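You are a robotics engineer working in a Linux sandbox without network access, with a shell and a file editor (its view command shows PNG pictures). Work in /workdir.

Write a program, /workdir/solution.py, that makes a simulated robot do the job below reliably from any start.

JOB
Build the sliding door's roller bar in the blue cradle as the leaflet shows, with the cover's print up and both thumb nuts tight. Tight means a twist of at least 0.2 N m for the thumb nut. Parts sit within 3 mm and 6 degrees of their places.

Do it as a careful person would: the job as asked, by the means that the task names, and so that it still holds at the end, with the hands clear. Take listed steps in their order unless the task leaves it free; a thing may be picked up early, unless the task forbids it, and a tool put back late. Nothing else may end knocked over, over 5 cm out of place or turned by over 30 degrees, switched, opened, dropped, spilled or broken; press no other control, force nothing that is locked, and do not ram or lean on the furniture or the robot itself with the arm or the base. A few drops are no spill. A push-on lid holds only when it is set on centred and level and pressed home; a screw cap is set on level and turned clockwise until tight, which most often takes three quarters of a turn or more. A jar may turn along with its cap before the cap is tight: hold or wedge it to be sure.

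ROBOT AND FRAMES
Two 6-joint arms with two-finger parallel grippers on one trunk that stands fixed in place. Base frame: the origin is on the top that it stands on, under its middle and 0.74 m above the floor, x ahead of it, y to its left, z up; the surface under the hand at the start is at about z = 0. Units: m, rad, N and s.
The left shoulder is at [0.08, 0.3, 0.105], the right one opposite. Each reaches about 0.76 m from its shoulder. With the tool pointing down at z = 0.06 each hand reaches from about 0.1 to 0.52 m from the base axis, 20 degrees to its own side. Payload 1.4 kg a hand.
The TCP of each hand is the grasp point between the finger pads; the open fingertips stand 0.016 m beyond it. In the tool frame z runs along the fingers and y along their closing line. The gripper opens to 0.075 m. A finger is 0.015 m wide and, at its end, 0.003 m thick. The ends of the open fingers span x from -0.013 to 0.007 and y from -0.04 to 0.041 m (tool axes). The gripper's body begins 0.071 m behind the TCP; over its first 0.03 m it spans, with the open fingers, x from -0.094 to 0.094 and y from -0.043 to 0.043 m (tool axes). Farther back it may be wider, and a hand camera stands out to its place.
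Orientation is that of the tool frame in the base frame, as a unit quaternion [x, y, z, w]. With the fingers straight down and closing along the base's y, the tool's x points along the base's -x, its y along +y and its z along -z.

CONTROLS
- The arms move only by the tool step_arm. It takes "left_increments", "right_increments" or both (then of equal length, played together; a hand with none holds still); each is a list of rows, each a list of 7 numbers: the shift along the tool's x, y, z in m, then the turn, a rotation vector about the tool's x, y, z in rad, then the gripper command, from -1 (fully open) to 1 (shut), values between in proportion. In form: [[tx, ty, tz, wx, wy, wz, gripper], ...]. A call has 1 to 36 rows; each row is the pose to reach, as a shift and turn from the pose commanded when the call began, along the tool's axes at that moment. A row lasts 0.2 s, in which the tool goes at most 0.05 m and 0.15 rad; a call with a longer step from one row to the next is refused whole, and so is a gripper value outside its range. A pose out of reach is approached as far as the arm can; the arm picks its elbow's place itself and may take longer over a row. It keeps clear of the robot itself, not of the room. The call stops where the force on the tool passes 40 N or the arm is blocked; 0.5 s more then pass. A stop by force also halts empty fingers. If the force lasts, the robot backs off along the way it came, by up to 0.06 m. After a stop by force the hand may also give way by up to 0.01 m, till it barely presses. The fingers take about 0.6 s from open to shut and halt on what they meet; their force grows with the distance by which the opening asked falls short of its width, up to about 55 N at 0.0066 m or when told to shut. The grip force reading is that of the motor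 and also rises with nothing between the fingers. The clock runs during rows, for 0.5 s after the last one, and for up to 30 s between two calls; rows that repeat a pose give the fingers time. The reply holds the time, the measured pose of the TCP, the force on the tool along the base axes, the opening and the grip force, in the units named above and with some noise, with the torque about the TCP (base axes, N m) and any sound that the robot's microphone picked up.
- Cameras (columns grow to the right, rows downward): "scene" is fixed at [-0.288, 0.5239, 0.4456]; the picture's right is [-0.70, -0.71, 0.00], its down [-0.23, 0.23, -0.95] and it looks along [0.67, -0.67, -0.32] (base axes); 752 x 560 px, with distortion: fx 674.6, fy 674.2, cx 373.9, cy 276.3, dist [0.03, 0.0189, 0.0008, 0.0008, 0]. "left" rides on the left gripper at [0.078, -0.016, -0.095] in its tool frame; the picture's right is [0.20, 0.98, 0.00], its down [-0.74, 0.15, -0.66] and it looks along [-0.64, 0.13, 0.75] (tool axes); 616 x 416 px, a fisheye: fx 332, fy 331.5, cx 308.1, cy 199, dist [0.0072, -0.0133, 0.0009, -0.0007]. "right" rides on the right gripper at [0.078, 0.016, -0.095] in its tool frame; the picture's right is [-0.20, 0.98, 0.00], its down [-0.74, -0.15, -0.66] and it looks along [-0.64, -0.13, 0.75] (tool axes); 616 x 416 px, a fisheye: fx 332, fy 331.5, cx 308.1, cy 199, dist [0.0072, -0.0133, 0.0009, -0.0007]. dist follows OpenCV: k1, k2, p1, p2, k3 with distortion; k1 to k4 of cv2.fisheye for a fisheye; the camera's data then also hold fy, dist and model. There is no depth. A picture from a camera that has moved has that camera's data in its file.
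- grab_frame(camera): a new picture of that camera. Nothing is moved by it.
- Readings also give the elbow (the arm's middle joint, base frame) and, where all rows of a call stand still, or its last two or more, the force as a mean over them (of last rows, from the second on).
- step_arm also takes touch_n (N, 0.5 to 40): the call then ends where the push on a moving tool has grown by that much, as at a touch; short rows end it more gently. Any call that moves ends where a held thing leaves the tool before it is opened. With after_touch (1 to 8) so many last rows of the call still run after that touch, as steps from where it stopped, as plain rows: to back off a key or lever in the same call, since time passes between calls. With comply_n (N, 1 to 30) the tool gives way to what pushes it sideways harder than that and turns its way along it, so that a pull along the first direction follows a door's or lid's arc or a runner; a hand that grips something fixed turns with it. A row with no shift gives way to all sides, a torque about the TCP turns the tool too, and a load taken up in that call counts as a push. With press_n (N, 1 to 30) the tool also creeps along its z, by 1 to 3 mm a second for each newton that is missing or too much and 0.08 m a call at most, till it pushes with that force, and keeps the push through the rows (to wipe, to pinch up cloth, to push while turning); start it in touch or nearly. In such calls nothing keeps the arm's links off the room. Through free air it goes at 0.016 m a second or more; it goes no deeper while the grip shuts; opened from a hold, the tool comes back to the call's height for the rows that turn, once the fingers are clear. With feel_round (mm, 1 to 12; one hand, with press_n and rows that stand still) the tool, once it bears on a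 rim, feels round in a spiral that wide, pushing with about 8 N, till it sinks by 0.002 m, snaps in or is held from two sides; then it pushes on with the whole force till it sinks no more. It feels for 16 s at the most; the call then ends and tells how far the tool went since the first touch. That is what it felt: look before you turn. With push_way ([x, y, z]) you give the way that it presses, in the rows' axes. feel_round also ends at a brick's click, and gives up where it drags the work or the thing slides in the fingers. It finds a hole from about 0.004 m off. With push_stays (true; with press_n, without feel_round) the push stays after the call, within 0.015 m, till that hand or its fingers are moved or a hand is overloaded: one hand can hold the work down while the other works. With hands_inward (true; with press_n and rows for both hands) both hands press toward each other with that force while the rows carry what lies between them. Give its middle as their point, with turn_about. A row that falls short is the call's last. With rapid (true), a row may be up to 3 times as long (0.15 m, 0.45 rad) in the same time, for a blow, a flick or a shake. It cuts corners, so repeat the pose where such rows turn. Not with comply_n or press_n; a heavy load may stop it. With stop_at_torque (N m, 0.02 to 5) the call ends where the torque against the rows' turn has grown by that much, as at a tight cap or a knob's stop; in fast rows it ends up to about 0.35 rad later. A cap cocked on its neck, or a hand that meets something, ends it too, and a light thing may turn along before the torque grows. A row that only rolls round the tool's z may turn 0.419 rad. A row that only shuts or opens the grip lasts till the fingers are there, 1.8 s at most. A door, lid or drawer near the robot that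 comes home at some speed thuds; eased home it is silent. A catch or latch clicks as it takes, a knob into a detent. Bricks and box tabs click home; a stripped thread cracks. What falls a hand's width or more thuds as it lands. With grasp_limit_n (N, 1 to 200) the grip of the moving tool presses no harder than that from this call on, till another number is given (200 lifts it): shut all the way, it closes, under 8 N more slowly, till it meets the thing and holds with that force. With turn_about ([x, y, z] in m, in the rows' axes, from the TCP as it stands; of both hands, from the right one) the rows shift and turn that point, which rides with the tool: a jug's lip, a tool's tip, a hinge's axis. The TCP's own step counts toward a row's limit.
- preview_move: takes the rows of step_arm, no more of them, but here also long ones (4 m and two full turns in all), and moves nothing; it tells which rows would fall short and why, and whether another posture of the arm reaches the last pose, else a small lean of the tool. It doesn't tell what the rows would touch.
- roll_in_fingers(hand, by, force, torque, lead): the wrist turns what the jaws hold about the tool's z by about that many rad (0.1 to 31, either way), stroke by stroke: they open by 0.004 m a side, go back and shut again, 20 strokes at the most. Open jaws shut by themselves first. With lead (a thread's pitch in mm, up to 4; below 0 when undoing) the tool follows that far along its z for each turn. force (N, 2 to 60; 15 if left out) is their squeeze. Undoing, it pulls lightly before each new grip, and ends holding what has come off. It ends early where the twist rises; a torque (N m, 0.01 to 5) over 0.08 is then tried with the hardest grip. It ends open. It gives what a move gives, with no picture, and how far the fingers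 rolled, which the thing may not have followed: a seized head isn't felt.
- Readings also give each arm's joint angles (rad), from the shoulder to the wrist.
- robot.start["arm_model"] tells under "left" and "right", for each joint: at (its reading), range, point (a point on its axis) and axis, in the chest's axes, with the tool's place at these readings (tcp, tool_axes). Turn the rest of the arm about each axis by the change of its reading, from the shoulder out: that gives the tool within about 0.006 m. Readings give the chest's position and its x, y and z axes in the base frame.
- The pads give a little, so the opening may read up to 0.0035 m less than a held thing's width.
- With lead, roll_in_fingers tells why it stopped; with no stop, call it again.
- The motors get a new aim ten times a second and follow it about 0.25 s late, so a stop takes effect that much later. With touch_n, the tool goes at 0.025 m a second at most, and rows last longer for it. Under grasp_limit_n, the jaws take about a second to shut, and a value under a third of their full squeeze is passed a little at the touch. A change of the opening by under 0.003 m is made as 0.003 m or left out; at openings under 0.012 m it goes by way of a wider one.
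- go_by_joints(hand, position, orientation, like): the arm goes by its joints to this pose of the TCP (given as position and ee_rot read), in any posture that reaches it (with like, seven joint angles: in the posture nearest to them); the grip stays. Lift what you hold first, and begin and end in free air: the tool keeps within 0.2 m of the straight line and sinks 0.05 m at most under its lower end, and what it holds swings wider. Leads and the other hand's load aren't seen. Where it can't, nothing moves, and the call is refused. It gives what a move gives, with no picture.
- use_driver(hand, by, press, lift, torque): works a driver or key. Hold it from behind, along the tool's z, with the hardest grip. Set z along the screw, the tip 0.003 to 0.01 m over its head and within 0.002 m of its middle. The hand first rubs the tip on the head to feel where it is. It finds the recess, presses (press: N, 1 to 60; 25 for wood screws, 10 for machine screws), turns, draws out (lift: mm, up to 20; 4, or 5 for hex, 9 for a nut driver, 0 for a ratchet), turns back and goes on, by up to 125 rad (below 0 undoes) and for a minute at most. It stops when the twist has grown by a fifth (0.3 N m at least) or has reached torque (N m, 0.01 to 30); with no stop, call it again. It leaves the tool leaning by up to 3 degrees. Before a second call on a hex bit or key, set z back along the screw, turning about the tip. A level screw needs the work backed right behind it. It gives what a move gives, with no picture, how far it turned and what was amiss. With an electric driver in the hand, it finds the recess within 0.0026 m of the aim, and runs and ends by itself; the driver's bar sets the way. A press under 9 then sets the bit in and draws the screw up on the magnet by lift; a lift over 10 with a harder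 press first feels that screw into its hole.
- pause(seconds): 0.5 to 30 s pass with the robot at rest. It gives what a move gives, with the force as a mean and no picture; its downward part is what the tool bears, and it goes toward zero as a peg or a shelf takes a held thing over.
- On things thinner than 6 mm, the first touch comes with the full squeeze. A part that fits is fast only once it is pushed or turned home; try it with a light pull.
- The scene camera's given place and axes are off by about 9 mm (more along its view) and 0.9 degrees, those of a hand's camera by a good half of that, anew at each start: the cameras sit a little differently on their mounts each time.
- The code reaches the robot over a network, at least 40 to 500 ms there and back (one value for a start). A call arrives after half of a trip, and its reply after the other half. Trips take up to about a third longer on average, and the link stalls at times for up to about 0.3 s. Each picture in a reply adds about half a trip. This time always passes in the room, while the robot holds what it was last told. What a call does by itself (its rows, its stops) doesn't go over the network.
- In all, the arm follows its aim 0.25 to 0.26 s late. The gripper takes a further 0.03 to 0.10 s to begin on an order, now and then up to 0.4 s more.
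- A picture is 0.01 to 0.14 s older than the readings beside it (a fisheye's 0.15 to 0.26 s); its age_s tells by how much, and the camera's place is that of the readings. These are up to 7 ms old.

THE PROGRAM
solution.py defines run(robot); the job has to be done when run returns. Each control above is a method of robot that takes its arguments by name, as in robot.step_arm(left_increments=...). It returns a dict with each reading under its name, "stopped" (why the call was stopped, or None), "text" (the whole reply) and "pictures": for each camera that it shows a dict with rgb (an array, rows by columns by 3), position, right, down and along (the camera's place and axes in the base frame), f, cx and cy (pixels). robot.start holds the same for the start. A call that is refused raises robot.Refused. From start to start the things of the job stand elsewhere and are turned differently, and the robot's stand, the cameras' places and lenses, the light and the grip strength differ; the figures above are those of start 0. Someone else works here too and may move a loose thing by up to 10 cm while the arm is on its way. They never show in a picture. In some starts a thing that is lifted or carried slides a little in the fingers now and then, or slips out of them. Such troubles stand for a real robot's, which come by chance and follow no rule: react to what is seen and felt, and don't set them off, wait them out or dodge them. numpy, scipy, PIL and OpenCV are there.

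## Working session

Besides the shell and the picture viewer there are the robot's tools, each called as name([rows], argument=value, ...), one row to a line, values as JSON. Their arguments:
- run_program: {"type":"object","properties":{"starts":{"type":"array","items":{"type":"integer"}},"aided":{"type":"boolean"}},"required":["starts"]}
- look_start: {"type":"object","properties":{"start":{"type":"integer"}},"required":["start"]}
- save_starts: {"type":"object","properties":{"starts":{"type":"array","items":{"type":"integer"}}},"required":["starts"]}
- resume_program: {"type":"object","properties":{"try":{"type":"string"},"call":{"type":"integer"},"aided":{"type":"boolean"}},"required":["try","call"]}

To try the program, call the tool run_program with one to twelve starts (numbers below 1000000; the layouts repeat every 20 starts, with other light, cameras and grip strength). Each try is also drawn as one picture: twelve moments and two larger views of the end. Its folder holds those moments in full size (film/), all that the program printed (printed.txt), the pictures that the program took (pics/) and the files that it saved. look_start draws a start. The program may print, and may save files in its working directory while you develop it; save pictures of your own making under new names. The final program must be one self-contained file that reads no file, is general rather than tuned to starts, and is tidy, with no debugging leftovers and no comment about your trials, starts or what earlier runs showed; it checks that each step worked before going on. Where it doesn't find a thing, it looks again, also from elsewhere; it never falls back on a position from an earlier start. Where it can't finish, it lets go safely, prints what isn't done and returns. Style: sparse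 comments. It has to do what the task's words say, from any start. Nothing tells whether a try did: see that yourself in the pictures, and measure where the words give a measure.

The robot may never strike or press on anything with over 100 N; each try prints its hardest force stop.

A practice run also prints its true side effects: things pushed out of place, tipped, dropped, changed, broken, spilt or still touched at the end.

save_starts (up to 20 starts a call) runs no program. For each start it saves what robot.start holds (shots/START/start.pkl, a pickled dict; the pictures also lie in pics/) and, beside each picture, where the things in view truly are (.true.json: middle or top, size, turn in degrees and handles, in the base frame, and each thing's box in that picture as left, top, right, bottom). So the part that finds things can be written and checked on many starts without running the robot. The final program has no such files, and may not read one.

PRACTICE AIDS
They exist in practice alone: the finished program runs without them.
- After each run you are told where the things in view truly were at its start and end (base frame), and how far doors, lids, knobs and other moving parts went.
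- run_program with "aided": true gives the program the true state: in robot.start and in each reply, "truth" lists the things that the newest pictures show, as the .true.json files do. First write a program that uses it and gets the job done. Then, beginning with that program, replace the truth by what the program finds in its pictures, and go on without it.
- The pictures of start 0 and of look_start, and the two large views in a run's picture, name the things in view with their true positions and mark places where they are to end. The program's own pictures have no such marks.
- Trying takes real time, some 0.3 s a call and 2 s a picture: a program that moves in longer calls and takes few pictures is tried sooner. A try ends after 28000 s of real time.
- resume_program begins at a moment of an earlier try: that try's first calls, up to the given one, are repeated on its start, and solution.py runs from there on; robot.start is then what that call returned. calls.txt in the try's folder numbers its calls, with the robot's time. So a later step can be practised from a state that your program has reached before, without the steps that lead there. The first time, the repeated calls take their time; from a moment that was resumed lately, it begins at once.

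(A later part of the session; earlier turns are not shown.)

```bash
cd /workdir && ls src dev bak && wc -l src/* solution.py
```

```text
bak:
g_scene_with_strays.py
solution_037.py
src_028
src_031
src_033
src_034
src_037
src_040

dev:
ba.pkl
ba.py
boxpose.py
br.sh
build.py
cal.py
cl.py
close.py
col.py
data.py
drops.py
ed.py
exlib.py
fd.py
fing.py
fing2.py
fing3.py
geo.py
km.py
km2.py
lib.py
lint.py
mk.sh
mkf.sh
models.py
mont.py
moved.py
moves.py
nut.py
nut2.py
odd.sh
plot.py
rec.py
rect.py
rel.py
rep.py
replay.py
rough.py
rough_005_start18.pkl
rough_005_start38.pkl
sheet.py
shp.py
sk.sh
slides.py
snap.py
t1.py
t10.py
t11.py
t12.py
t13.py
t14.py
t15.py
t16.py
t17.py
t18.py
t19.py
t2.py
t20.py
t21.py
t22.py
t23.py
t24.py
t25.py
t26.py
t27.py
t28.py
t29.py
t3.py
t30.py
t31.py
t32.py
t33.py
t34.py
t35.py
t36.py
t37.py
t4.py
t40.py
t41.py
t42.py
t43.py
t44.py
t45.py
t46.py
t47.py
t48.py
t49.py
t5.py
t50.py
t51.py
t52.py
t53.py
t54.py
t55.py
t56.py
t57.py
t58.py
t59.py
t6.py
t7.py
t8.py
t9.py
tk.py
tl.sh
tr.py
x_debug.py
x_fault.py
x_flip.py
x_lose.py
x_prev.py
x_prev2.py
x_prev3.py
x_survey.py

src:
a_math.py
b_chain.py
c_shapes.py
d_view.py
e_arm.py
f_world.py
g_scene.py
h_room.py
i_move.py
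j_job.py
    84 src/a_math.py
    71 src/b_chain.py
   148 src/c_shapes.py
   168 src/d_view.py
    67 src/e_arm.py
   321 src/f_world.py
   301 src/g_scene.py
   236 src/h_room.py
   207 src/i_move.py
   594 src/j_job.py
  2197 solution.py
  4394 total
```

```bash
cd /workdir && diff -r bak/src_040 src | head -500
```

```text
diff -r bak/src_040/c_shapes.py src/c_shapes.py
136a137,148
> # The ways in which a small part may lie after a fall: degrees about its x and y axes.
> FALLS = {"bush": [(0, 103)], "wheel": [(0, 90)], "spacer": [(0, 90)], "nut": [(0, 90), (0, 180)],
>          "buffer": [(0, 90), (90, 0)], "guide": [(0, 90), (-90, 0)]}
> 
> 
> @functools.cache
> def lying(shape, tilt):
>     """A shape's poses at this tilt and all headings, resting on z = 0 with its middle over the origin."""
>     axes = spin(X, tilt[0] * DEG) @ spin(Y, tilt[1] * DEG)
>     headings = np.arange(0, 360 / (shape.turns or 360) if abs(axes[2, 2]) > 0.999 else 360, 12) * DEG
>     height = -((np.vstack(shape.solids) - shape.middle) @ axes[2]).min()
>     return frame(Z * height, spin(Z, headings) @ axes) @ frame(-shape.middle)
diff -r bak/src_040/d_view.py src/d_view.py
57a58,62
>     def poses_at(self, pixel, shape, tilt, floor):
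>         """The poses in which a shape lies at this tilt on a level floor, with its middle at the pixel."""
>         poses = shifted(lying(shape, tilt), Z * floor)
>         return shifted(poses, self.ground(pixel, apply(poses[0], shape.middle)[2]) * [1, 1, 0])
> 
diff -r bak/src_040/f_world.py src/f_world.py
8d7
< UPRIGHT = np.array([0, 0, 0.1 * MM, 0.002, 0.002, 0])
14c13,16
<     """Its pose is in the base frame or, while an arm holds it, in that arm's tool frame."""
---
>     """Its pose is in the base frame or, while an arm holds it, in that arm's tool frame.
> 
>     A part that may have fallen has a floor: the height of what it lies on.
>     """
19c21,28
<         self.setbacks, self.given_up = collections.Counter(), False
---
>         self.setbacks, self.given_up, self.floor = collections.Counter(), False, None
> 
>     def toppled(self):
>         return self.floor is not None and self.pose[2, 2] < 0.9
> 
>     def level(self, shift, turn):
>         """A spread for a thing that stays on its level ground."""
>         return np.array([shift, shift, 0.1 * MM, 0.002, 0.002, turn * (self.shape.sided or self.toppled())])
63,64c72,73
<         """The spread is along and about the thing's axes, or the tool's if it is held."""
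<         axes = np.kron(np.eye(2), thing.pose[:3, :3].T if thing.holder else np.eye(3)) * spread
---
>         """The spread is along and about the thing's axes; the tool's if it is held, the base's if it has toppled."""
>         axes = np.kron(np.eye(2), thing.pose[:3, :3].T if thing.holder or thing.toppled() else np.eye(3)) * spread
105a115
>         thing.floor = None
272a283,292
>     def fits(self, view, thing, starts, spread, reaches=(14, 9, 5, 3, 2, 1.5)):
>         """Fits a thing alone from each of these poses, changing nothing. Gives (share of its outline, pose) pairs."""
>         trial, before, fits = copy.copy(self), thing.pose, []
>         for thing.pose in starts:
>             trial.cov = np.zeros_like(self.cov)
>             trial.loosen(thing, spread)
>             fits.append((trial.trace(view, [thing], reaches).get(thing, 0), thing.pose))
>         thing.pose = before
>         return fits
> 
275c295
<         trial, before = copy.copy(self), thing.pose
---
>         before = thing.pose
277,283c297,299
<         def best_of(starts, reaches):
<             fits = []
<             for thing.pose in starts:
<                 trial.cov = np.zeros_like(self.cov)
<                 trial.loosen(thing, spread)
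<                 fits.append((trial.trace(view, [thing], reaches).get(thing, 0), thing.pose))
<             return max(fits, key=lambda fit: fit[0] - norm(offset(inv(before) @ fit[1]).reshape(2, 3)) @ (4, 0.4))
---
>         def best_of(starts, *reaches):
>             return max(self.fits(view, thing, starts, spread, *reaches),
>                        key=lambda fit: fit[0] - norm(offset(inv(before) @ fit[1]).reshape(2, 3)) @ (4, 0.4))
285c301
<         share, thing.pose = best_of(poses, [14, 9, 5, 3, 2, 1.5])
---
>         share, thing.pose = best_of(poses)
diff -r bak/src_040/g_scene.py src/g_scene.py
5d4
< LOOSE = np.array([0.05, 0.05, 0.1 * MM, 0.002, 0.002, 0.3])
64c63
<         self.views, self.lens, self.lost = [], {}, {}
---
>         self.views, self.lens, self.lost, self.fallen = [], {}, {}, set()
68,69c67,68
<     @staticmethod
<     def identify(view, blob):
---
>     def identify(self, view, blob, floor):
>         """The kind and pose that match a blob best. Only kinds of which one has fallen may lie any other way."""
72,77c71,79
<             shape = SHAPES[kind]
<             for yaw in np.arange(0, 360 / shape.turns, 12) * DEG if shape.turns else [0]:
<                 pose = flat(*view.ground(blob.middle, shape.middle[2]) - spin(Z, yaw) @ shape.middle, yaw)
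<                 fit = blob.overlap(view.outline(shape, view.sees(pose)))
<                 if fit > best[0]:
<                     best = fit, kind, pose
---
>             if kind in self.fallen:
>                 tilts = [(0, 0), *FALLS[kind]] if floor or blob.bare > 0.2 else []
>             else:
>                 tilts = [(0, 0)] if blob.bare > 0.4 and not floor else []
>             for tilt in tilts:
>                 for pose in view.poses_at(blob.middle, SHAPES[kind], tilt, floor):
>                     fit = blob.overlap(view.outline(SHAPES[kind], view.sees(pose))) - 0.02 * any(tilt)
>                     if fit > best[0]:
>                         best = fit, kind, pose
79a82,91
>     def floor_under(self, view, blob):
>         """The height of the plate's or the cover's face, if a fallen part may lie on it at this blob."""
>         floors = [0.0]
>         if self.fallen.intersection(KINDS_OF[blob.colour]):
>             for strip in [t for t in self.all("plate", "cover") if not t.holder]:
>                 floor = strip.pose[2, 3] + SHEET[-1, 2]
>                 if (abs(apply(inv(strip.pose), view.ground(blob.middle, floor + 7 * MM))) < SHEET[-1])[:2].all():
>                     floors.append(floor)
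>         return max(floors)
> 
92c104,105
<             fit, kind, pose = self.identify(view, blob) if blob.bare > 0.4 else (0, None, None)
---
>             floor = self.floor_under(view, blob)
>             fit, kind, pose = self.identify(view, blob, floor)
107,109c120,135
<                 thing = self.add(Thing(kind, pose), LOOSE * [1, 1, 1, 1, 1, SHAPES[kind].sided])
<                 thing.nearest = view.range(pose)
<                 self.centre_on(view, [(thing, blob)])
---
>                 thing = Thing(kind, pose)
>                 thing.nearest, thing.floor = view.range(pose), floor if kind in self.fallen else None
>                 self.centre_on(view, [(self.add(thing, thing.level(0.05, 0.3)), blob)])
> 
>     def find_tilt(self, view, thing):
>         """Finds from close by how a part lies that may have fallen. Gives the share of its outline."""
>         shape, starts = thing.shape, []
>         pixel = view.project(apply(view.sees(thing.pose), shape.middle))
>         for tilt in (0, 0), *FALLS[thing.kind]:
>             poses = view.poses_at(pixel, shape, tilt, thing.floor)
>             starts += list(poses[np.argsort(-colour_score(shape, poses, [view]))[:8]])
>         fits = self.fits(view, thing, starts, [4 * MM, 4 * MM, 0, 0, 0, 0.2])
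>         share, thing.pose = max(fits, key=lambda fit: fit[0] + 2 * self.detail(shape, fit[1], [view]))
>         self.reset(thing, thing.pose, thing.level(0.01, 0.1))
>         self.trace(view, [thing], [3, 2, 1.5])
>         return share
218c244
<         """How well the pins or holes show where this pose has them."""
---
>         """How well a small part's edges, or a strip's pins or holes, show where this pose has them."""
223c249
<             index = index[(shape.solid[index] < 0) | (shape.points[index, 2] > 10 * MM)]
---
>             index = index[(shape.solid[index] < 0) | (shape.points[index, 2] > 10 * MM) | (shape.radius < 0.1)]
diff -r bak/src_040/h_room.py src/h_room.py
207c207
<     """All tool poses in which a kind may be held, in the thing's frame."""
---
>     """All tool poses in which a kind may be held, in the thing's frame: from above, or all round for a toppled one."""
209c209
<     def __init__(self, kind):
---
>     def __init__(self, kind, all_round=False):
210a211
>         pitches = np.arange(-180, 180, 5) * DEG if all_round else PITCHES
212c213
<             for yaw, pitch in grid((turn * DEG, (turn + 180) * DEG)[:1 + (shape.turns == 1)], PITCHES):
---
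>             for yaw, pitch in grid((turn * DEG, (turn + 180) * DEG)[:1 + (shape.turns == 1)], pitches):
214,215c215,219
<                 place = np.array([x, y, 0]) * MM - axes @ PAD
<                 place[2] = tips * MM - (FINGER @ axes[2]).min()
---
>                 if all_round:
>                     place = np.array([x, y, tips + 4]) * MM - axes @ (PAD + 2 * MM * Z)
>                 else:
>                     place = np.array([x, y, 0]) * MM - axes @ PAD
>                     place[2] = tips * MM - (FINGER @ axes[2]).min()
218c222
<                 if (body[above, 2] > shape.size[2] - 5 * MM).all():
---
>                 if all_round or (body[above, 2] > shape.size[2] - 5 * MM).all():
230a235
> ALL_ROUND = {kind: Grips(kind, True) for kind in FALLS}
diff -r bak/src_040/j_job.py src/j_job.py
31c31
< Plan = collections.namedtuple("Plan", "cost thing arm grip hand spot")
---
> Plan = collections.namedtuple("Plan", "cost thing arm grip width hand spot")
114c114,142
<                 yield Plan(costs.min(), thing, arm, way, hook @ RAKES[costs.argmin()], spot)
---
>                 yield Plan(costs.min(), thing, arm, way, 0, hook @ RAKES[costs.argmin()], spot)
> 
>     def rightings(self, thing, arm):
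>         """Plans to set a toppled part down so that it tips upright or, as a stage, to lay it where that can be done."""
>         room, shape, grips = Room(self.scene, arm, [thing], True), thing.shape, ALL_ROUND[thing.kind]
> 
>         def holding(poses, chosen):
>             costs, hands = room.rate(poses, grips.poses[chosen], grips.widths[chosen] + WIDE, HOVER)
>             return costs + 20 * (1 + hands[:, 2, 2]) ** 2 + np.where(abs(hands[:, 2, 1]) < 0.2, 0, np.inf), hands
> 
>         poses = thing.pose @ shape.spins
>         taking, hands = holding(poses[abs(poses[:, 2, 1]) < abs(thing.pose[2, 1]) + 0.1], slice(None))
>         taking += grips.costs + [2 * thing.setbacks[arm, k] + thing.setbacks[arm] for k in range(len(taking))]
>         usable, = np.nonzero(np.isfinite(taking))
>         tilts = itertools.product(FALLS[thing.kind][:1 + shape.sided], (0.2, 1.8)[:1 + (shape.colour != BRASS)])
>         standing = np.vstack([lying(shape, (x * share, y * share)) for (x, y), share in tilts])
>         places = np.unique(self.free_spots(room, thing)[:, :3, 3], axis=0)
>         far = abs(norm(places - arm.chain.foot) - 0.3) + 0.1 * norm(places - thing.pose[:3, 3])
>         far -= np.minimum(distance_from(room.easy)[fine_cell(places)] * FINE / CELL, 0.1)
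>         yield Plan(np.inf, thing, arm, 0, 0, None, None)
>         for place in places[np.argsort(far)[:16:2]] if len(usable) else ():
>             stages = [shifted(lying(shape, tilt), place) for tilt in FALLS[thing.kind]]
>             stages = [poses[abs(poses[:, :3, 2] @ unit(place - arm.chain.foot)) < 0.35] for poses in stages]
>             for onward, poses in enumerate([shifted(standing, place), *stages]):
>                 costs, there = holding(poses, usable)
>                 costs += taking[usable] + 20 * onward
>                 k = usable[costs.argmin()]
>                 yield Plan(costs.min(), thing, arm, k, grips.widths[k], hands[k],
>                            there[costs.argmin()] @ inv(grips.poses[k]))
132a161,163
>         things = astray or self.loose(step.kind)
>         if all(thing.toppled() for thing in things):
>             return min((plan for arm in self.arms for plan in self.rightings(things[0], arm)), key=lambda p: p.cost)
137c168,169
<             return Plan(costs.min(), thing, arm, costs.argmin(), hands[costs.argmin()], spot)
---
>             k = costs.argmin()
>             return Plan(costs[k], thing, arm, k, grips.widths[k], hands[k], spot)
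140c172
<         for thing, arm in itertools.product(astray or self.loose(step.kind), self.arms):
---
>         for thing, arm in itertools.product([t for t in things if not t.toppled()], self.arms):
160,162c192,193
<         _, thing, arm, k, hand, _ = plan
<         width, grip = GRIPS[thing.kind].widths[k], inv(thing.pose) @ hand
<         opening = Room(self.scene, arm, [thing]).opening(hand, width)
---
>         _, thing, arm, _, width, hand, _ = plan
>         grip, opening = inv(thing.pose) @ hand, Room(self.scene, arm, [thing]).opening(hand, width)
227c258
<         _, thing, arm, _, hand, spot = plan
---
>         _, thing, arm, _, _, hand, spot = plan
255c286
<         """Forgets a thing that has gone astray, and looks for it around its last place."""
---
>         """Forgets a thing that has fallen, and looks for it around its last place."""
257a289
>         self.scene.fallen.add(thing.kind)
284,285c316,318
<         thing = arm.held
<         spot = shifted(spot, -Z * apply(spot @ inv(thing.pose), finger_points(arm.width))[:, 2].min(initial=0))
---
>         thing, upright = arm.held, spot[2, 2] > 0.999
>         if upright:
>             spot = shifted(spot, -Z * apply(spot @ inv(thing.pose), finger_points(arm.width))[:, 2].min(initial=0))
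289,290c322,325
<             self.scene.reset(thing, flat(*thing.pose[:2, 3], 0, yaw_of(thing.pose)),
<                              UPRIGHT + [3 * MM, 3 * MM, 0, 0, 0, 0.03 * thing.shape.sided])
---
>             if upright:
>                 self.scene.reset(thing, flat(*thing.pose[:2, 3], 0, yaw_of(thing.pose)), thing.level(3 * MM, 0.03))
>             else:
>                 self.scene.lose(thing)
439c474
<         thing = self.scene.add(Thing(step.kind, self.goal(step)), UPRIGHT)
---
>         thing = self.scene.add(Thing(step.kind, self.goal(step)), np.zeros(6))
448c483,485
<         if share < WELL_SEEN[thing.kind] and thing.kind in LONG:
---
>         if thing.floor is not None:
>             share = self.scene.find_tilt(self.view, thing)
>         elif share < WELL_SEEN[thing.kind] and thing.kind in LONG:
452,453c489
<             spread = UPRIGHT + [4 * MM, 4 * MM, 0, 0, 0, 0.2 * thing.shape.sided]
<             share = self.scene.refind(self.view, thing, starts, spread)
---
>             share = self.scene.refind(self.view, thing, starts, thing.level(4 * MM, 0.2))
460c496
<         _, thing, arm, k, _, _ = plan
---
>         _, thing, arm, k, width, _, _ = plan
462c498
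<         self.preset(arm, 0 if k < 0 else Room(self.scene, arm).gape(hover, GRIPS[thing.kind].widths[k]))
---
>         self.preset(arm, 0 if k < 0 else Room(self.scene, arm).gape(hover, width))
474c510
<             cost, thing, arm, k, hand, _ = plan = self.plan(step)
---
>             cost, thing, arm, k, _, hand, _ = plan = self.plan(step)
490c526
<         _, thing, arm, k, _, spot = plan
---
>         _, thing, arm, k, _, _, spot = plan
512a549,550
>         if not part:
>             self.scene.fallen.add(step.kind)
```

```bash
cd /workdir && cat src/j_job.py | head -330
```

```text
# ---------------------------------------------------------------- the job

class Step:
    """A part's place on its base, and how far above it the part first meets what takes it (mm)."""

    def __init__(self, kind, at, z, entry, base="plate"):
        self.kind, self.base, self.seat, self.entry = kind, base, flat(*np.r_[at, z] * MM), entry * MM


STEPS = ([Step("plate", (0, 0), SADDLE, 7, "cradle")] + [Step("bush", at, 4, 21) for at in AXLES]
         + [Step("wheel", at, 6, 13) for at in AXLES] + [Step("spacer", at, 4, 32) for at in STUDS]
         + [Step("guide", (0, 0), 4, 11)] + [Step("buffer", at, 4, 11) for at in TONGUES]
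         + [Step("cover", (0, 0), 20, 16)] + [Step("nut", at, 30, 6) for at in STUDS])
HOVER, RAKE_HOVER = 0.035, 0.016
THREAD = 6 * MM
SNUG, TWIST = 0.12, 0.42
PATIENCE = 450
WIDE, NARROW = 9 * MM, 5 * MM
# Ways in which a thing may slide between the fingers: along the tool's x and z, and turned about the closing line.
SLIDING = grid(np.arange(-16, 17, 2) * MM, np.arange(-12, 13, 2) * MM, np.arange(-40, 41, 8) * DEG)
SLIDES = frame(PAD + SLIDING[:, :2] @ [X, Z], spin(Y, SLIDING[:, 2])) @ frame(-PAD)
NEAR_SLIDES = np.isin(np.round(norm(SLIDING[:, :2]) / MM, 1), (0, 4)) & (abs(SLIDING[:, 2]) < 0.45)
PRINT = grid(np.arange(-28, 28, 0.7), np.arange(2, 16, 0.7), [4]) * MM
OVERTURNED = frame(Z * 4 * MM, spin(Y, np.pi))
# Poses of the cover, on edge between the arms, in which one hand may pass it to the other.
MEETINGS = np.array([flat(x, 0, z, yaw * DEG) @ frame(axes=spin(X, roll * DEG))
                     for x, z, yaw, roll in grid((0.3, 0.35, 0.4), (0.17, 0.23), range(0, 360, 15), (-90, 90))])
# A plan with a grip number below zero rakes the thing to the spot.
Plan = collections.namedtuple("Plan", "cost thing arm grip width hand spot")


class Builder(Mover):
    """Works through the leaflet's steps."""

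    def __init__(self, robot):
        super().__init__(robot)
        self.steps = list(STEPS)

    def goal(self, step):
        return self.scene.all(step.base)[0].pose @ step.seat

    def loose(self, kind):
        return [thing for thing in self.scene.all(kind) if not (thing.fitted or thing.holder or thing.given_up)]

    def astray(self, step):
        """Parts that lie at this step's seat without being in it."""
        return [t for t in self.scene.all(step.kind) if not (t.fitted or t.holder)
                and norm((t.pose - self.goal(step))[:2, 3]) < 0.025]

    def unexplored(self, kind=None):
        """How much each cell of the table is worth a look: if it is little seen, or has shown this kind's colour."""
        reach, votes = np.min([norm(CELLS - arm.chain.foot) for arm in self.arms], 0), self.scene.votes
        cradles = self.scene.all("cradle")
        if not cradles:
            return 1.0 * (reach < 0.6)
        along_it, behind = np.moveaxis(apply(inv(cradles[0].pose), CELLS), 2, 0)[:2]
        worth = 0.1 + 0.3 ** votes.sum(2)
        if kind:
            hints = (votes[..., SHAPES[kind].colour] > 0.25 * votes.sum(2)) & (self.scene.terrain()[0] == 0)
            worth += 2 * spread_out(hints, 0.015)
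        return (reach < 0.8) * (abs(along_it) < 0.65) * (abs(behind) < 0.35) * worth

    def survey(self):
        def complete():
            return all(len(self.scene.all(kind)) >= sum(step.kind == kind for step in STEPS) for kind in HOLDS)

        if not self.search(lambda: self.scene.all("cradle"), self.unexplored()):
            return False
        self.search(complete, self.unexplored(), 6)
        self.choose_parks()
        return True

    def free_spots(self, room, thing):
        """Poses on the bare table, among the job's things, with room around them."""
        shape, votes = thing.shape, self.scene.votes
        known = np.array([t.pose[:2, 3] for t in self.scene.things if t.sightings > 1 or t.kind in LONG])
        hull = ConvexHull(np.vstack([known, *[arm.chain.foot[:2] for arm in self.arms]])).equations
        bare = (votes[..., TABLE] > 0.7 * votes.sum(2)) & ((CELLS[..., :2] @ hull[:, :2].T + hull[:, 2]).max(2) < 0.03)
        places = CELLS[::5, ::5][bare[::5, ::5]]
        yaws = np.arange(0, 360 / shape.turns, 30) * DEG if shape.turns else np.zeros(1)
        poses = frame(places[:, None], spin(Z, yaws)).reshape(-1, 4, 4)
        half = shape.size / MM / 2 + 6
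        under = lattice((-half[0], half[0]), (-half[1], half[1]), (0, 0), 12) + shape.middle * [1, 1, 0]
        return poses[(room.gap(room.wide, poses, under) >= 0) & bare[cell_of(apply(poses, under))].all(1)]

    def awkwardness(self, pose):
        """How far a place is from where either arm works best."""
        return min(abs(norm(pose[:3, 3] - arm.chain.foot) - 0.35) for arm in self.arms)

    def rakes(self, thing, arm):
        """Plans to hook the shut fingertips behind a thing's top and draw it to where it is easier to take."""
        room, top, shut = Room(self.scene, arm, [thing], True), thing.shape.top, np.zeros(len(RAKES))
        better = max(self.awkwardness(thing.pose) - 0.025, 0.15)
        for crown in [top[norm(top[:, :2] / MM - at) < 25] for at in AXLES] if thing.kind == "plate" else [top]:
            crown = apply(thing.pose, crown[crown[:, 2] > crown[:, 2].max() - MM])
            middle = crown.mean(0)
            for heading, length in itertools.product(range(0, 360, 15), (0.035, 0.07, 0.11)):
                axes, way = spin(Z, heading * DEG), -1 - heading // 30
                pull, (behind, aside, _) = -axes[:, 0] * length, ((crown - middle) @ axes).T
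                spot = shifted(thing.pose, pull)
                if pull @ (middle - thing.pose[:3, 3]) < -1e-4 or self.awkwardness(spot) > better:
                    continue
                hook = frame(middle + axes[:, 0] * behind[abs(aside) < 7 * MM].max(), axes)
                costs = np.mean([room.rate(shifted(hook, share * pull)[None], RAKES, shut, lift)[0]
                                 for share, lift in ((0, RAKE_HOVER), (0.33, 0), (0.67, 0), (1, 0))], 0)
                swept = apply(shifted(thing.pose, np.linspace(0.2, 1, 5)[:, None] * pull), thing.shape.face)
                costs += 9 + 20 * (self.awkwardness(spot) + (room.tight[fine_cell(swept)] > 0).mean())
                costs += 3 * thing.setbacks[arm, way]
                if thing.kind == "cover":
                    askew = abs(np.sin(2 * (heading * DEG - yaw_of(spot))))
                    costs += 30 * length + 2 * askew + 4 * (self.taking(room, "cover", spot)[0].min() > 20)
                yield Plan(costs.min(), thing, arm, way, 0, hook @ RAKES[costs.argmin()], spot)

    def rightings(self, thing, arm):
        """Plans to set a toppled part down so that it tips upright or, as a stage, to lay it where that can be done."""
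        room, shape, grips = Room(self.scene, arm, [thing], True), thing.shape, ALL_ROUND[thing.kind]

        def holding(poses, chosen):
            costs, hands = room.rate(poses, grips.poses[chosen], grips.widths[chosen] + WIDE, HOVER)
            return costs + 20 * (1 + hands[:, 2, 2]) ** 2 + np.where(abs(hands[:, 2, 1]) < 0.2, 0, np.inf), hands

        poses = thing.pose @ shape.spins
        taking, hands = holding(poses[abs(poses[:, 2, 1]) < abs(thing.pose[2, 1]) + 0.1], slice(None))
        taking += grips.costs + [2 * thing.setbacks[arm, k] + thing.setbacks[arm] for k in range(len(taking))]
        usable, = np.nonzero(np.isfinite(taking))
        tilts = itertools.product(FALLS[thing.kind][:1 + shape.sided], (0.2, 1.8)[:1 + (shape.colour != BRASS)])
        standing = np.vstack([lying(shape, (x * share, y * share)) for (x, y), share in tilts])
        places = np.unique(self.free_spots(room, thing)[:, :3, 3], axis=0)
        far = abs(norm(places - arm.chain.foot) - 0.3) + 0.1 * norm(places - thing.pose[:3, 3])
        far -= np.minimum(distance_from(room.easy)[fine_cell(places)] * FINE / CELL, 0.1)
        yield Plan(np.inf, thing, arm, 0, 0, None, None)
        for place in places[np.argsort(far)[:16:2]] if len(usable) else ():
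            stages = [shifted(lying(shape, tilt), place) for tilt in FALLS[thing.kind]]
            stages = [poses[abs(poses[:, :3, 2] @ unit(place - arm.chain.foot)) < 0.35] for poses in stages]
            for onward, poses in enumerate([shifted(standing, place), *stages]):
                costs, there = holding(poses, usable)
                costs += taking[usable] + 20 * onward
                k = usable[costs.argmin()]
                yield Plan(costs.min(), thing, arm, k, grips.widths[k], hands[k],
                           there[costs.argmin()] @ inv(grips.poses[k]))

    @staticmethod
    def taking(room, kind, pose):
        """For each grip: what it costs to take a part that lies so, and the tool's pose."""
        grips = GRIPS[kind]
        costs, hands = room.rate(pose @ SHAPES[kind].spins, grips.poses, grips.widths + WIDE, HOVER)
        return costs + 2.8 * grips.pitches ** 2 + grips.costs, hands

    def seating(self, room, step):
        """For each grip: what it costs to put a part in its seat, and the tool's pose."""
        grips, poses = GRIPS[step.kind], self.goal(step) @ SHAPES[step.kind].spins
        costs, hands = room.rate(poses, grips.poses, grips.widths + NARROW, step.entry + 0.016)
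        return costs + 16 * grips.pitches ** 2 + grips.costs, hands

    def plan(self, step):
        """The cheapest way on: straight to the seat, or to a spot on the table for a new grip."""
        grips, spins = GRIPS[step.kind], SHAPES[step.kind].spins
        astray = [thing for thing in self.astray(step) if not thing.given_up]
        things = astray or self.loose(step.kind)
        if all(thing.toppled() for thing in things):
            return min((plan for arm in self.arms for plan in self.rightings(things[0], arm)), key=lambda p: p.cost)
        rooms = {arm: Room(self.scene, arm, astray, True) for arm in self.arms}
        seating = {arm: self.seating(room, step)[0] for arm, room in rooms.items()}

        def best(costs, thing, arm, hands, spot=None):
            k = costs.argmin()
            return Plan(costs[k], thing, arm, k, grips.widths[k], hands[k], spot)

        takes = []
        for thing, arm in itertools.product([t for t in things if not t.toppled()], self.arms):
            costs, hands = self.taking(Room(self.scene, arm, [thing], True), step.kind, thing.pose)
            costs += [2 * thing.setbacks[arm, k] + 1.5 * thing.setbacks[arm] for k in range(len(costs))]
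            takes.append((costs + 3 / (1 + thing.sightings), thing, arm, hands))
        plans = [best(costs + seating[arm], thing, arm, hands) for costs, thing, arm, hands in takes]
        costs, thing, arm, hands = min(takes, key=lambda take: take[0].min())
        second = min(self.arms, key=lambda a: seating[a].min())
        if costs.min() > (30 if step.kind == "cover" else 9):
            plans += [rake for _, thing, arm, _ in takes for rake in self.rakes(thing, arm)]
        if min(plan.cost for plan in plans) > costs.min() + seating[second].min() + 4:
            spots = self.free_spots(rooms[arm], thing)
            awkward = sum((norm(spots[:, :3, 3] - a.chain.foot) - 0.33) ** 2 for a in (arm, second))
            awkward += 0.1 * norm(spots[:, :3, 3] - thing.pose[:3, 3]) ** 2
            for spot in spots[np.argsort(awkward)[:30]]:
                there = rooms[arm].rate(spot @ spins, grips.poses, grips.widths + WIDE, HOVER)[0]
                onward = (self.taking(rooms[second], step.kind, spot)[0] + seating[second]).min()
                plans.append(best(costs + there + onward + 2, thing, arm, hands, spot))
        return min(plans, key=lambda plan: plan.cost)

    def grasp(self, plan):
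        _, thing, arm, _, width, hand, _ = plan
        grip, opening = inv(thing.pose) @ hand, Room(self.scene, arm, [thing]).opening(hand, width)
        self.preset(arm, opening)
        for _ in range(3):
            arrived = self.arrive(arm, hand, 0.018)
            if not arrived or norm((arm.hand() - hand)[:3, 3]) < 2 * MM:
                break
        if not (arrived and self.close_on(arm, thing, grip, width)):
            self.set_fingers(arm, opening)
        self.rise(arm, 0.025)
        return arm.held

    def close_on(self, arm, thing, grip, width):
        self.set_fingers(arm, 0)
        if -4 * MM < arm.width - width < 2.5 * MM and arm.width > MM:
            self.scene.hand_over(thing, arm, True)
            self.scene.squeeze(thing, grip)
            self.scene.views = []
            arm.holding = width, arm.width
        return arm.held

    def face_down(self, thing):
        """Whether this is the cover, and the last picture shows no print on it."""
        if thing.kind == "cover":
            seen = apply(self.view.sees(thing.placed()), PRINT)
            seen = seen[self.view.colour_at(seen) != HIDDEN]
            return len(seen) > len(PRINT) / 3 and self.view.ink(seen) < 0.04

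    def meeting(self, giver, taker, step):
        """The giver's tool pose and the taker's grip that leave both arms the most play."""
        grips, held = GRIPS["cover"], inv(giver.held.pose)
        fingers = apply(OVERTURNED @ grips.poses, FINGER[::5])[:, :, None] - apply(held, FINGER[::5])
        play = np.minimum(*[arm.chain.margin(arm.posture(np.array([hands, hands @ frame(-Z * 0.06)]))).min(0)
                            for arm, hands in ((giver, MEETINGS[:, None] @ held),
                                               (taker, MEETINGS[:, None] @ OVERTURNED @ grips.poses))])
        play -= 0.03 * grips.costs + 0.5 * grips.pitches ** 2 + 9 * (norm(fingers[..., ::2]).min((1, 2)) < 0.015)
        play -= 0.01 * np.minimum(self.seating(Room(self.scene, taker, parked=True), step)[0], 40)
        where, k = np.unravel_index(play.argmax(), play.shape)
        return MEETINGS[where] @ held, grips.poses[k]

    def turn_over(self, giver, step):
        """Passes the cover to the other hand, which takes it by its other face. Gives the arm that has it then."""
        cover, (taker,) = giver.held, set(self.arms) - {giver}
        hand, grip = self.meeting(giver, taker, step)
        if not (self.travel(giver, giver.posture(hand)) and giver.holds()):
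            return giver
        within, taker.grip = cover.pose, -1.0
        self.scene.hand_over(cover, giver, False)
        self.scene.reset(cover, cover.pose @ OVERTURNED, np.zeros(6))
        if self.travel(taker, taker.posture(cover.pose @ grip @ frame(-Z * 0.06))):
            for short in (0.025, -0.002):
                if self.scene.refind_long(self.picture(taker), cover) < SEEN:
                    break
                self.glide(taker, cover.pose @ grip @ frame(-Z * short))
            else:
                self.close_on(taker, cover, grip, giver.holding[0])
            free = giver if taker.held else taker
            self.set_fingers(free, OPEN)
            self.glide(free, free.hand() @ frame(-Z * 0.05))
        if not taker.held:
            self.scene.reset(cover, giver.hand() @ within, [MM] * 3 + [0.02] * 3)
            self.scene.hand_over(cover, giver, True)
        self.make_way(cover.holder)
        return cover.holder

    def rake(self, plan):
        _, thing, arm, _, _, hand, spot = plan
        if self.arrive(arm, hand):
            share = np.linspace(-0.15, 1, 30)[:, None]
            way = np.maximum(share, 0) * (spot - thing.pose)[:3, 3] - np.minimum(1 + share / 0.15, 1) * Z * 4.5 * MM
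            self.trace(arm, shifted(hand, way), touch_n=20)
            thing.pose = shifted(thing.pose, (arm.hand() - hand)[:3, 3] * [1, 1, 0])
        self.rise(arm, HOVER)
        self.scene.loosen(thing, [0.01, 0.01, 0, 0, 0, 0.3 * thing.shape.sided])
        self.scene.views = []
        if thing.kind in LONG:
            self.scene.lose(thing)
        self.look(arm)

    def watch(self, arm):
        """Looks, and follows the held thing if it has slid in the fingers. False if it is gone."""
        thing, before = arm.held, arm.held.pose
        if arm.holds():
            self.scene.loosen(thing, [0.5 * MM, 0, 0.5 * MM, 0, 0.02, 0])
            share = self.look(arm).get(thing, 1)
            if share < WELL_SEEN[thing.kind] or norm((thing.pose - before)[:3, 3]) > 1.2 * MM:
                starts = [*(SLIDES[NEAR_SLIDES] @ before), *self.scene.likeliest(self.view, thing, SLIDES @ before)]
                self.scene.refind(self.view, thing, [thing.pose, *starts], [3 * MM, MM / 3, 3 * MM, 0.02, 0.1, 0.03])
            return True
        self.scene.hand_over(thing, arm, False)
        self.look_for(thing)
        return False

    def look_for(self, thing):
        """Forgets a thing that has fallen, and looks for it around its last place."""
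        count = len(self.scene.all(thing.kind))
        self.scene.lose(thing)
        self.scene.fallen.add(thing.kind)
        around = np.exp(-(norm((CELLS - thing.pose[:3, 3])[..., :2]) / 0.1) ** 2)
        self.search(lambda: len(self.scene.all(thing.kind)) >= count, 10 * around, 4)

    def let_go(self, arm):
        thing = arm.held
        self.scene.hand_over(thing, arm, False)
        self.set_fingers(arm, Room(self.scene, arm, [thing]).opening(arm.hand(), arm.holding[0]))
        self.scene.views = []
        self.rise(arm, HOVER)
        self.sync(arm)
        self.set_fingers(arm, Room(self.scene, arm).gape(arm.hand(), arm.holding[0]))

    def bring(self, arm, goal, lift):
        """Carries the held thing to above its goal, and sets it right again if it has slid on the way."""
        thing = arm.held
        for _ in range(3):
            grip, width = inv(thing.pose)[None], np.array([arm.holding[0] + NARROW])
            cost, hand = Room(self.scene, arm).rate(goal @ thing.shape.spins, grip, width, lift)
            arrived = np.isfinite(cost[0]) and self.arrive(arm, shifted(hand[0], Z * lift), afar=True)
            if not (self.watch(arm) and arrived):
                return False
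            if (abs(offset(grip[0] @ thing.pose)) < [5 * MM] * 3 + [0.15] * 3).all():
                break
        return True

    def set_down(self, arm, spot):
        thing, upright = arm.held, spot[2, 2] > 0.999
        if upright:
            spot = shifted(spot, -Z * apply(spot @ inv(thing.pose), finger_points(arm.width))[:, 2].min(initial=0))
        if self.bring(arm, spot, 0.02) and self.lower(arm, spot, 8):
            self.relax(arm)
            self.let_go(arm)
            if upright:
                self.scene.reset(thing, flat(*thing.pose[:2, 3], 0, yaw_of(thing.pose)), thing.level(3 * MM, 0.03))
            else:
                self.scene.lose(thing)
            self.look(arm)

    def put_aside(self, arm):
        """Frees the hand at the nearest free spot or, failing that, on what lies under it."""
        spots = self.free_spots(Room(self.scene, arm), arm.held)
```

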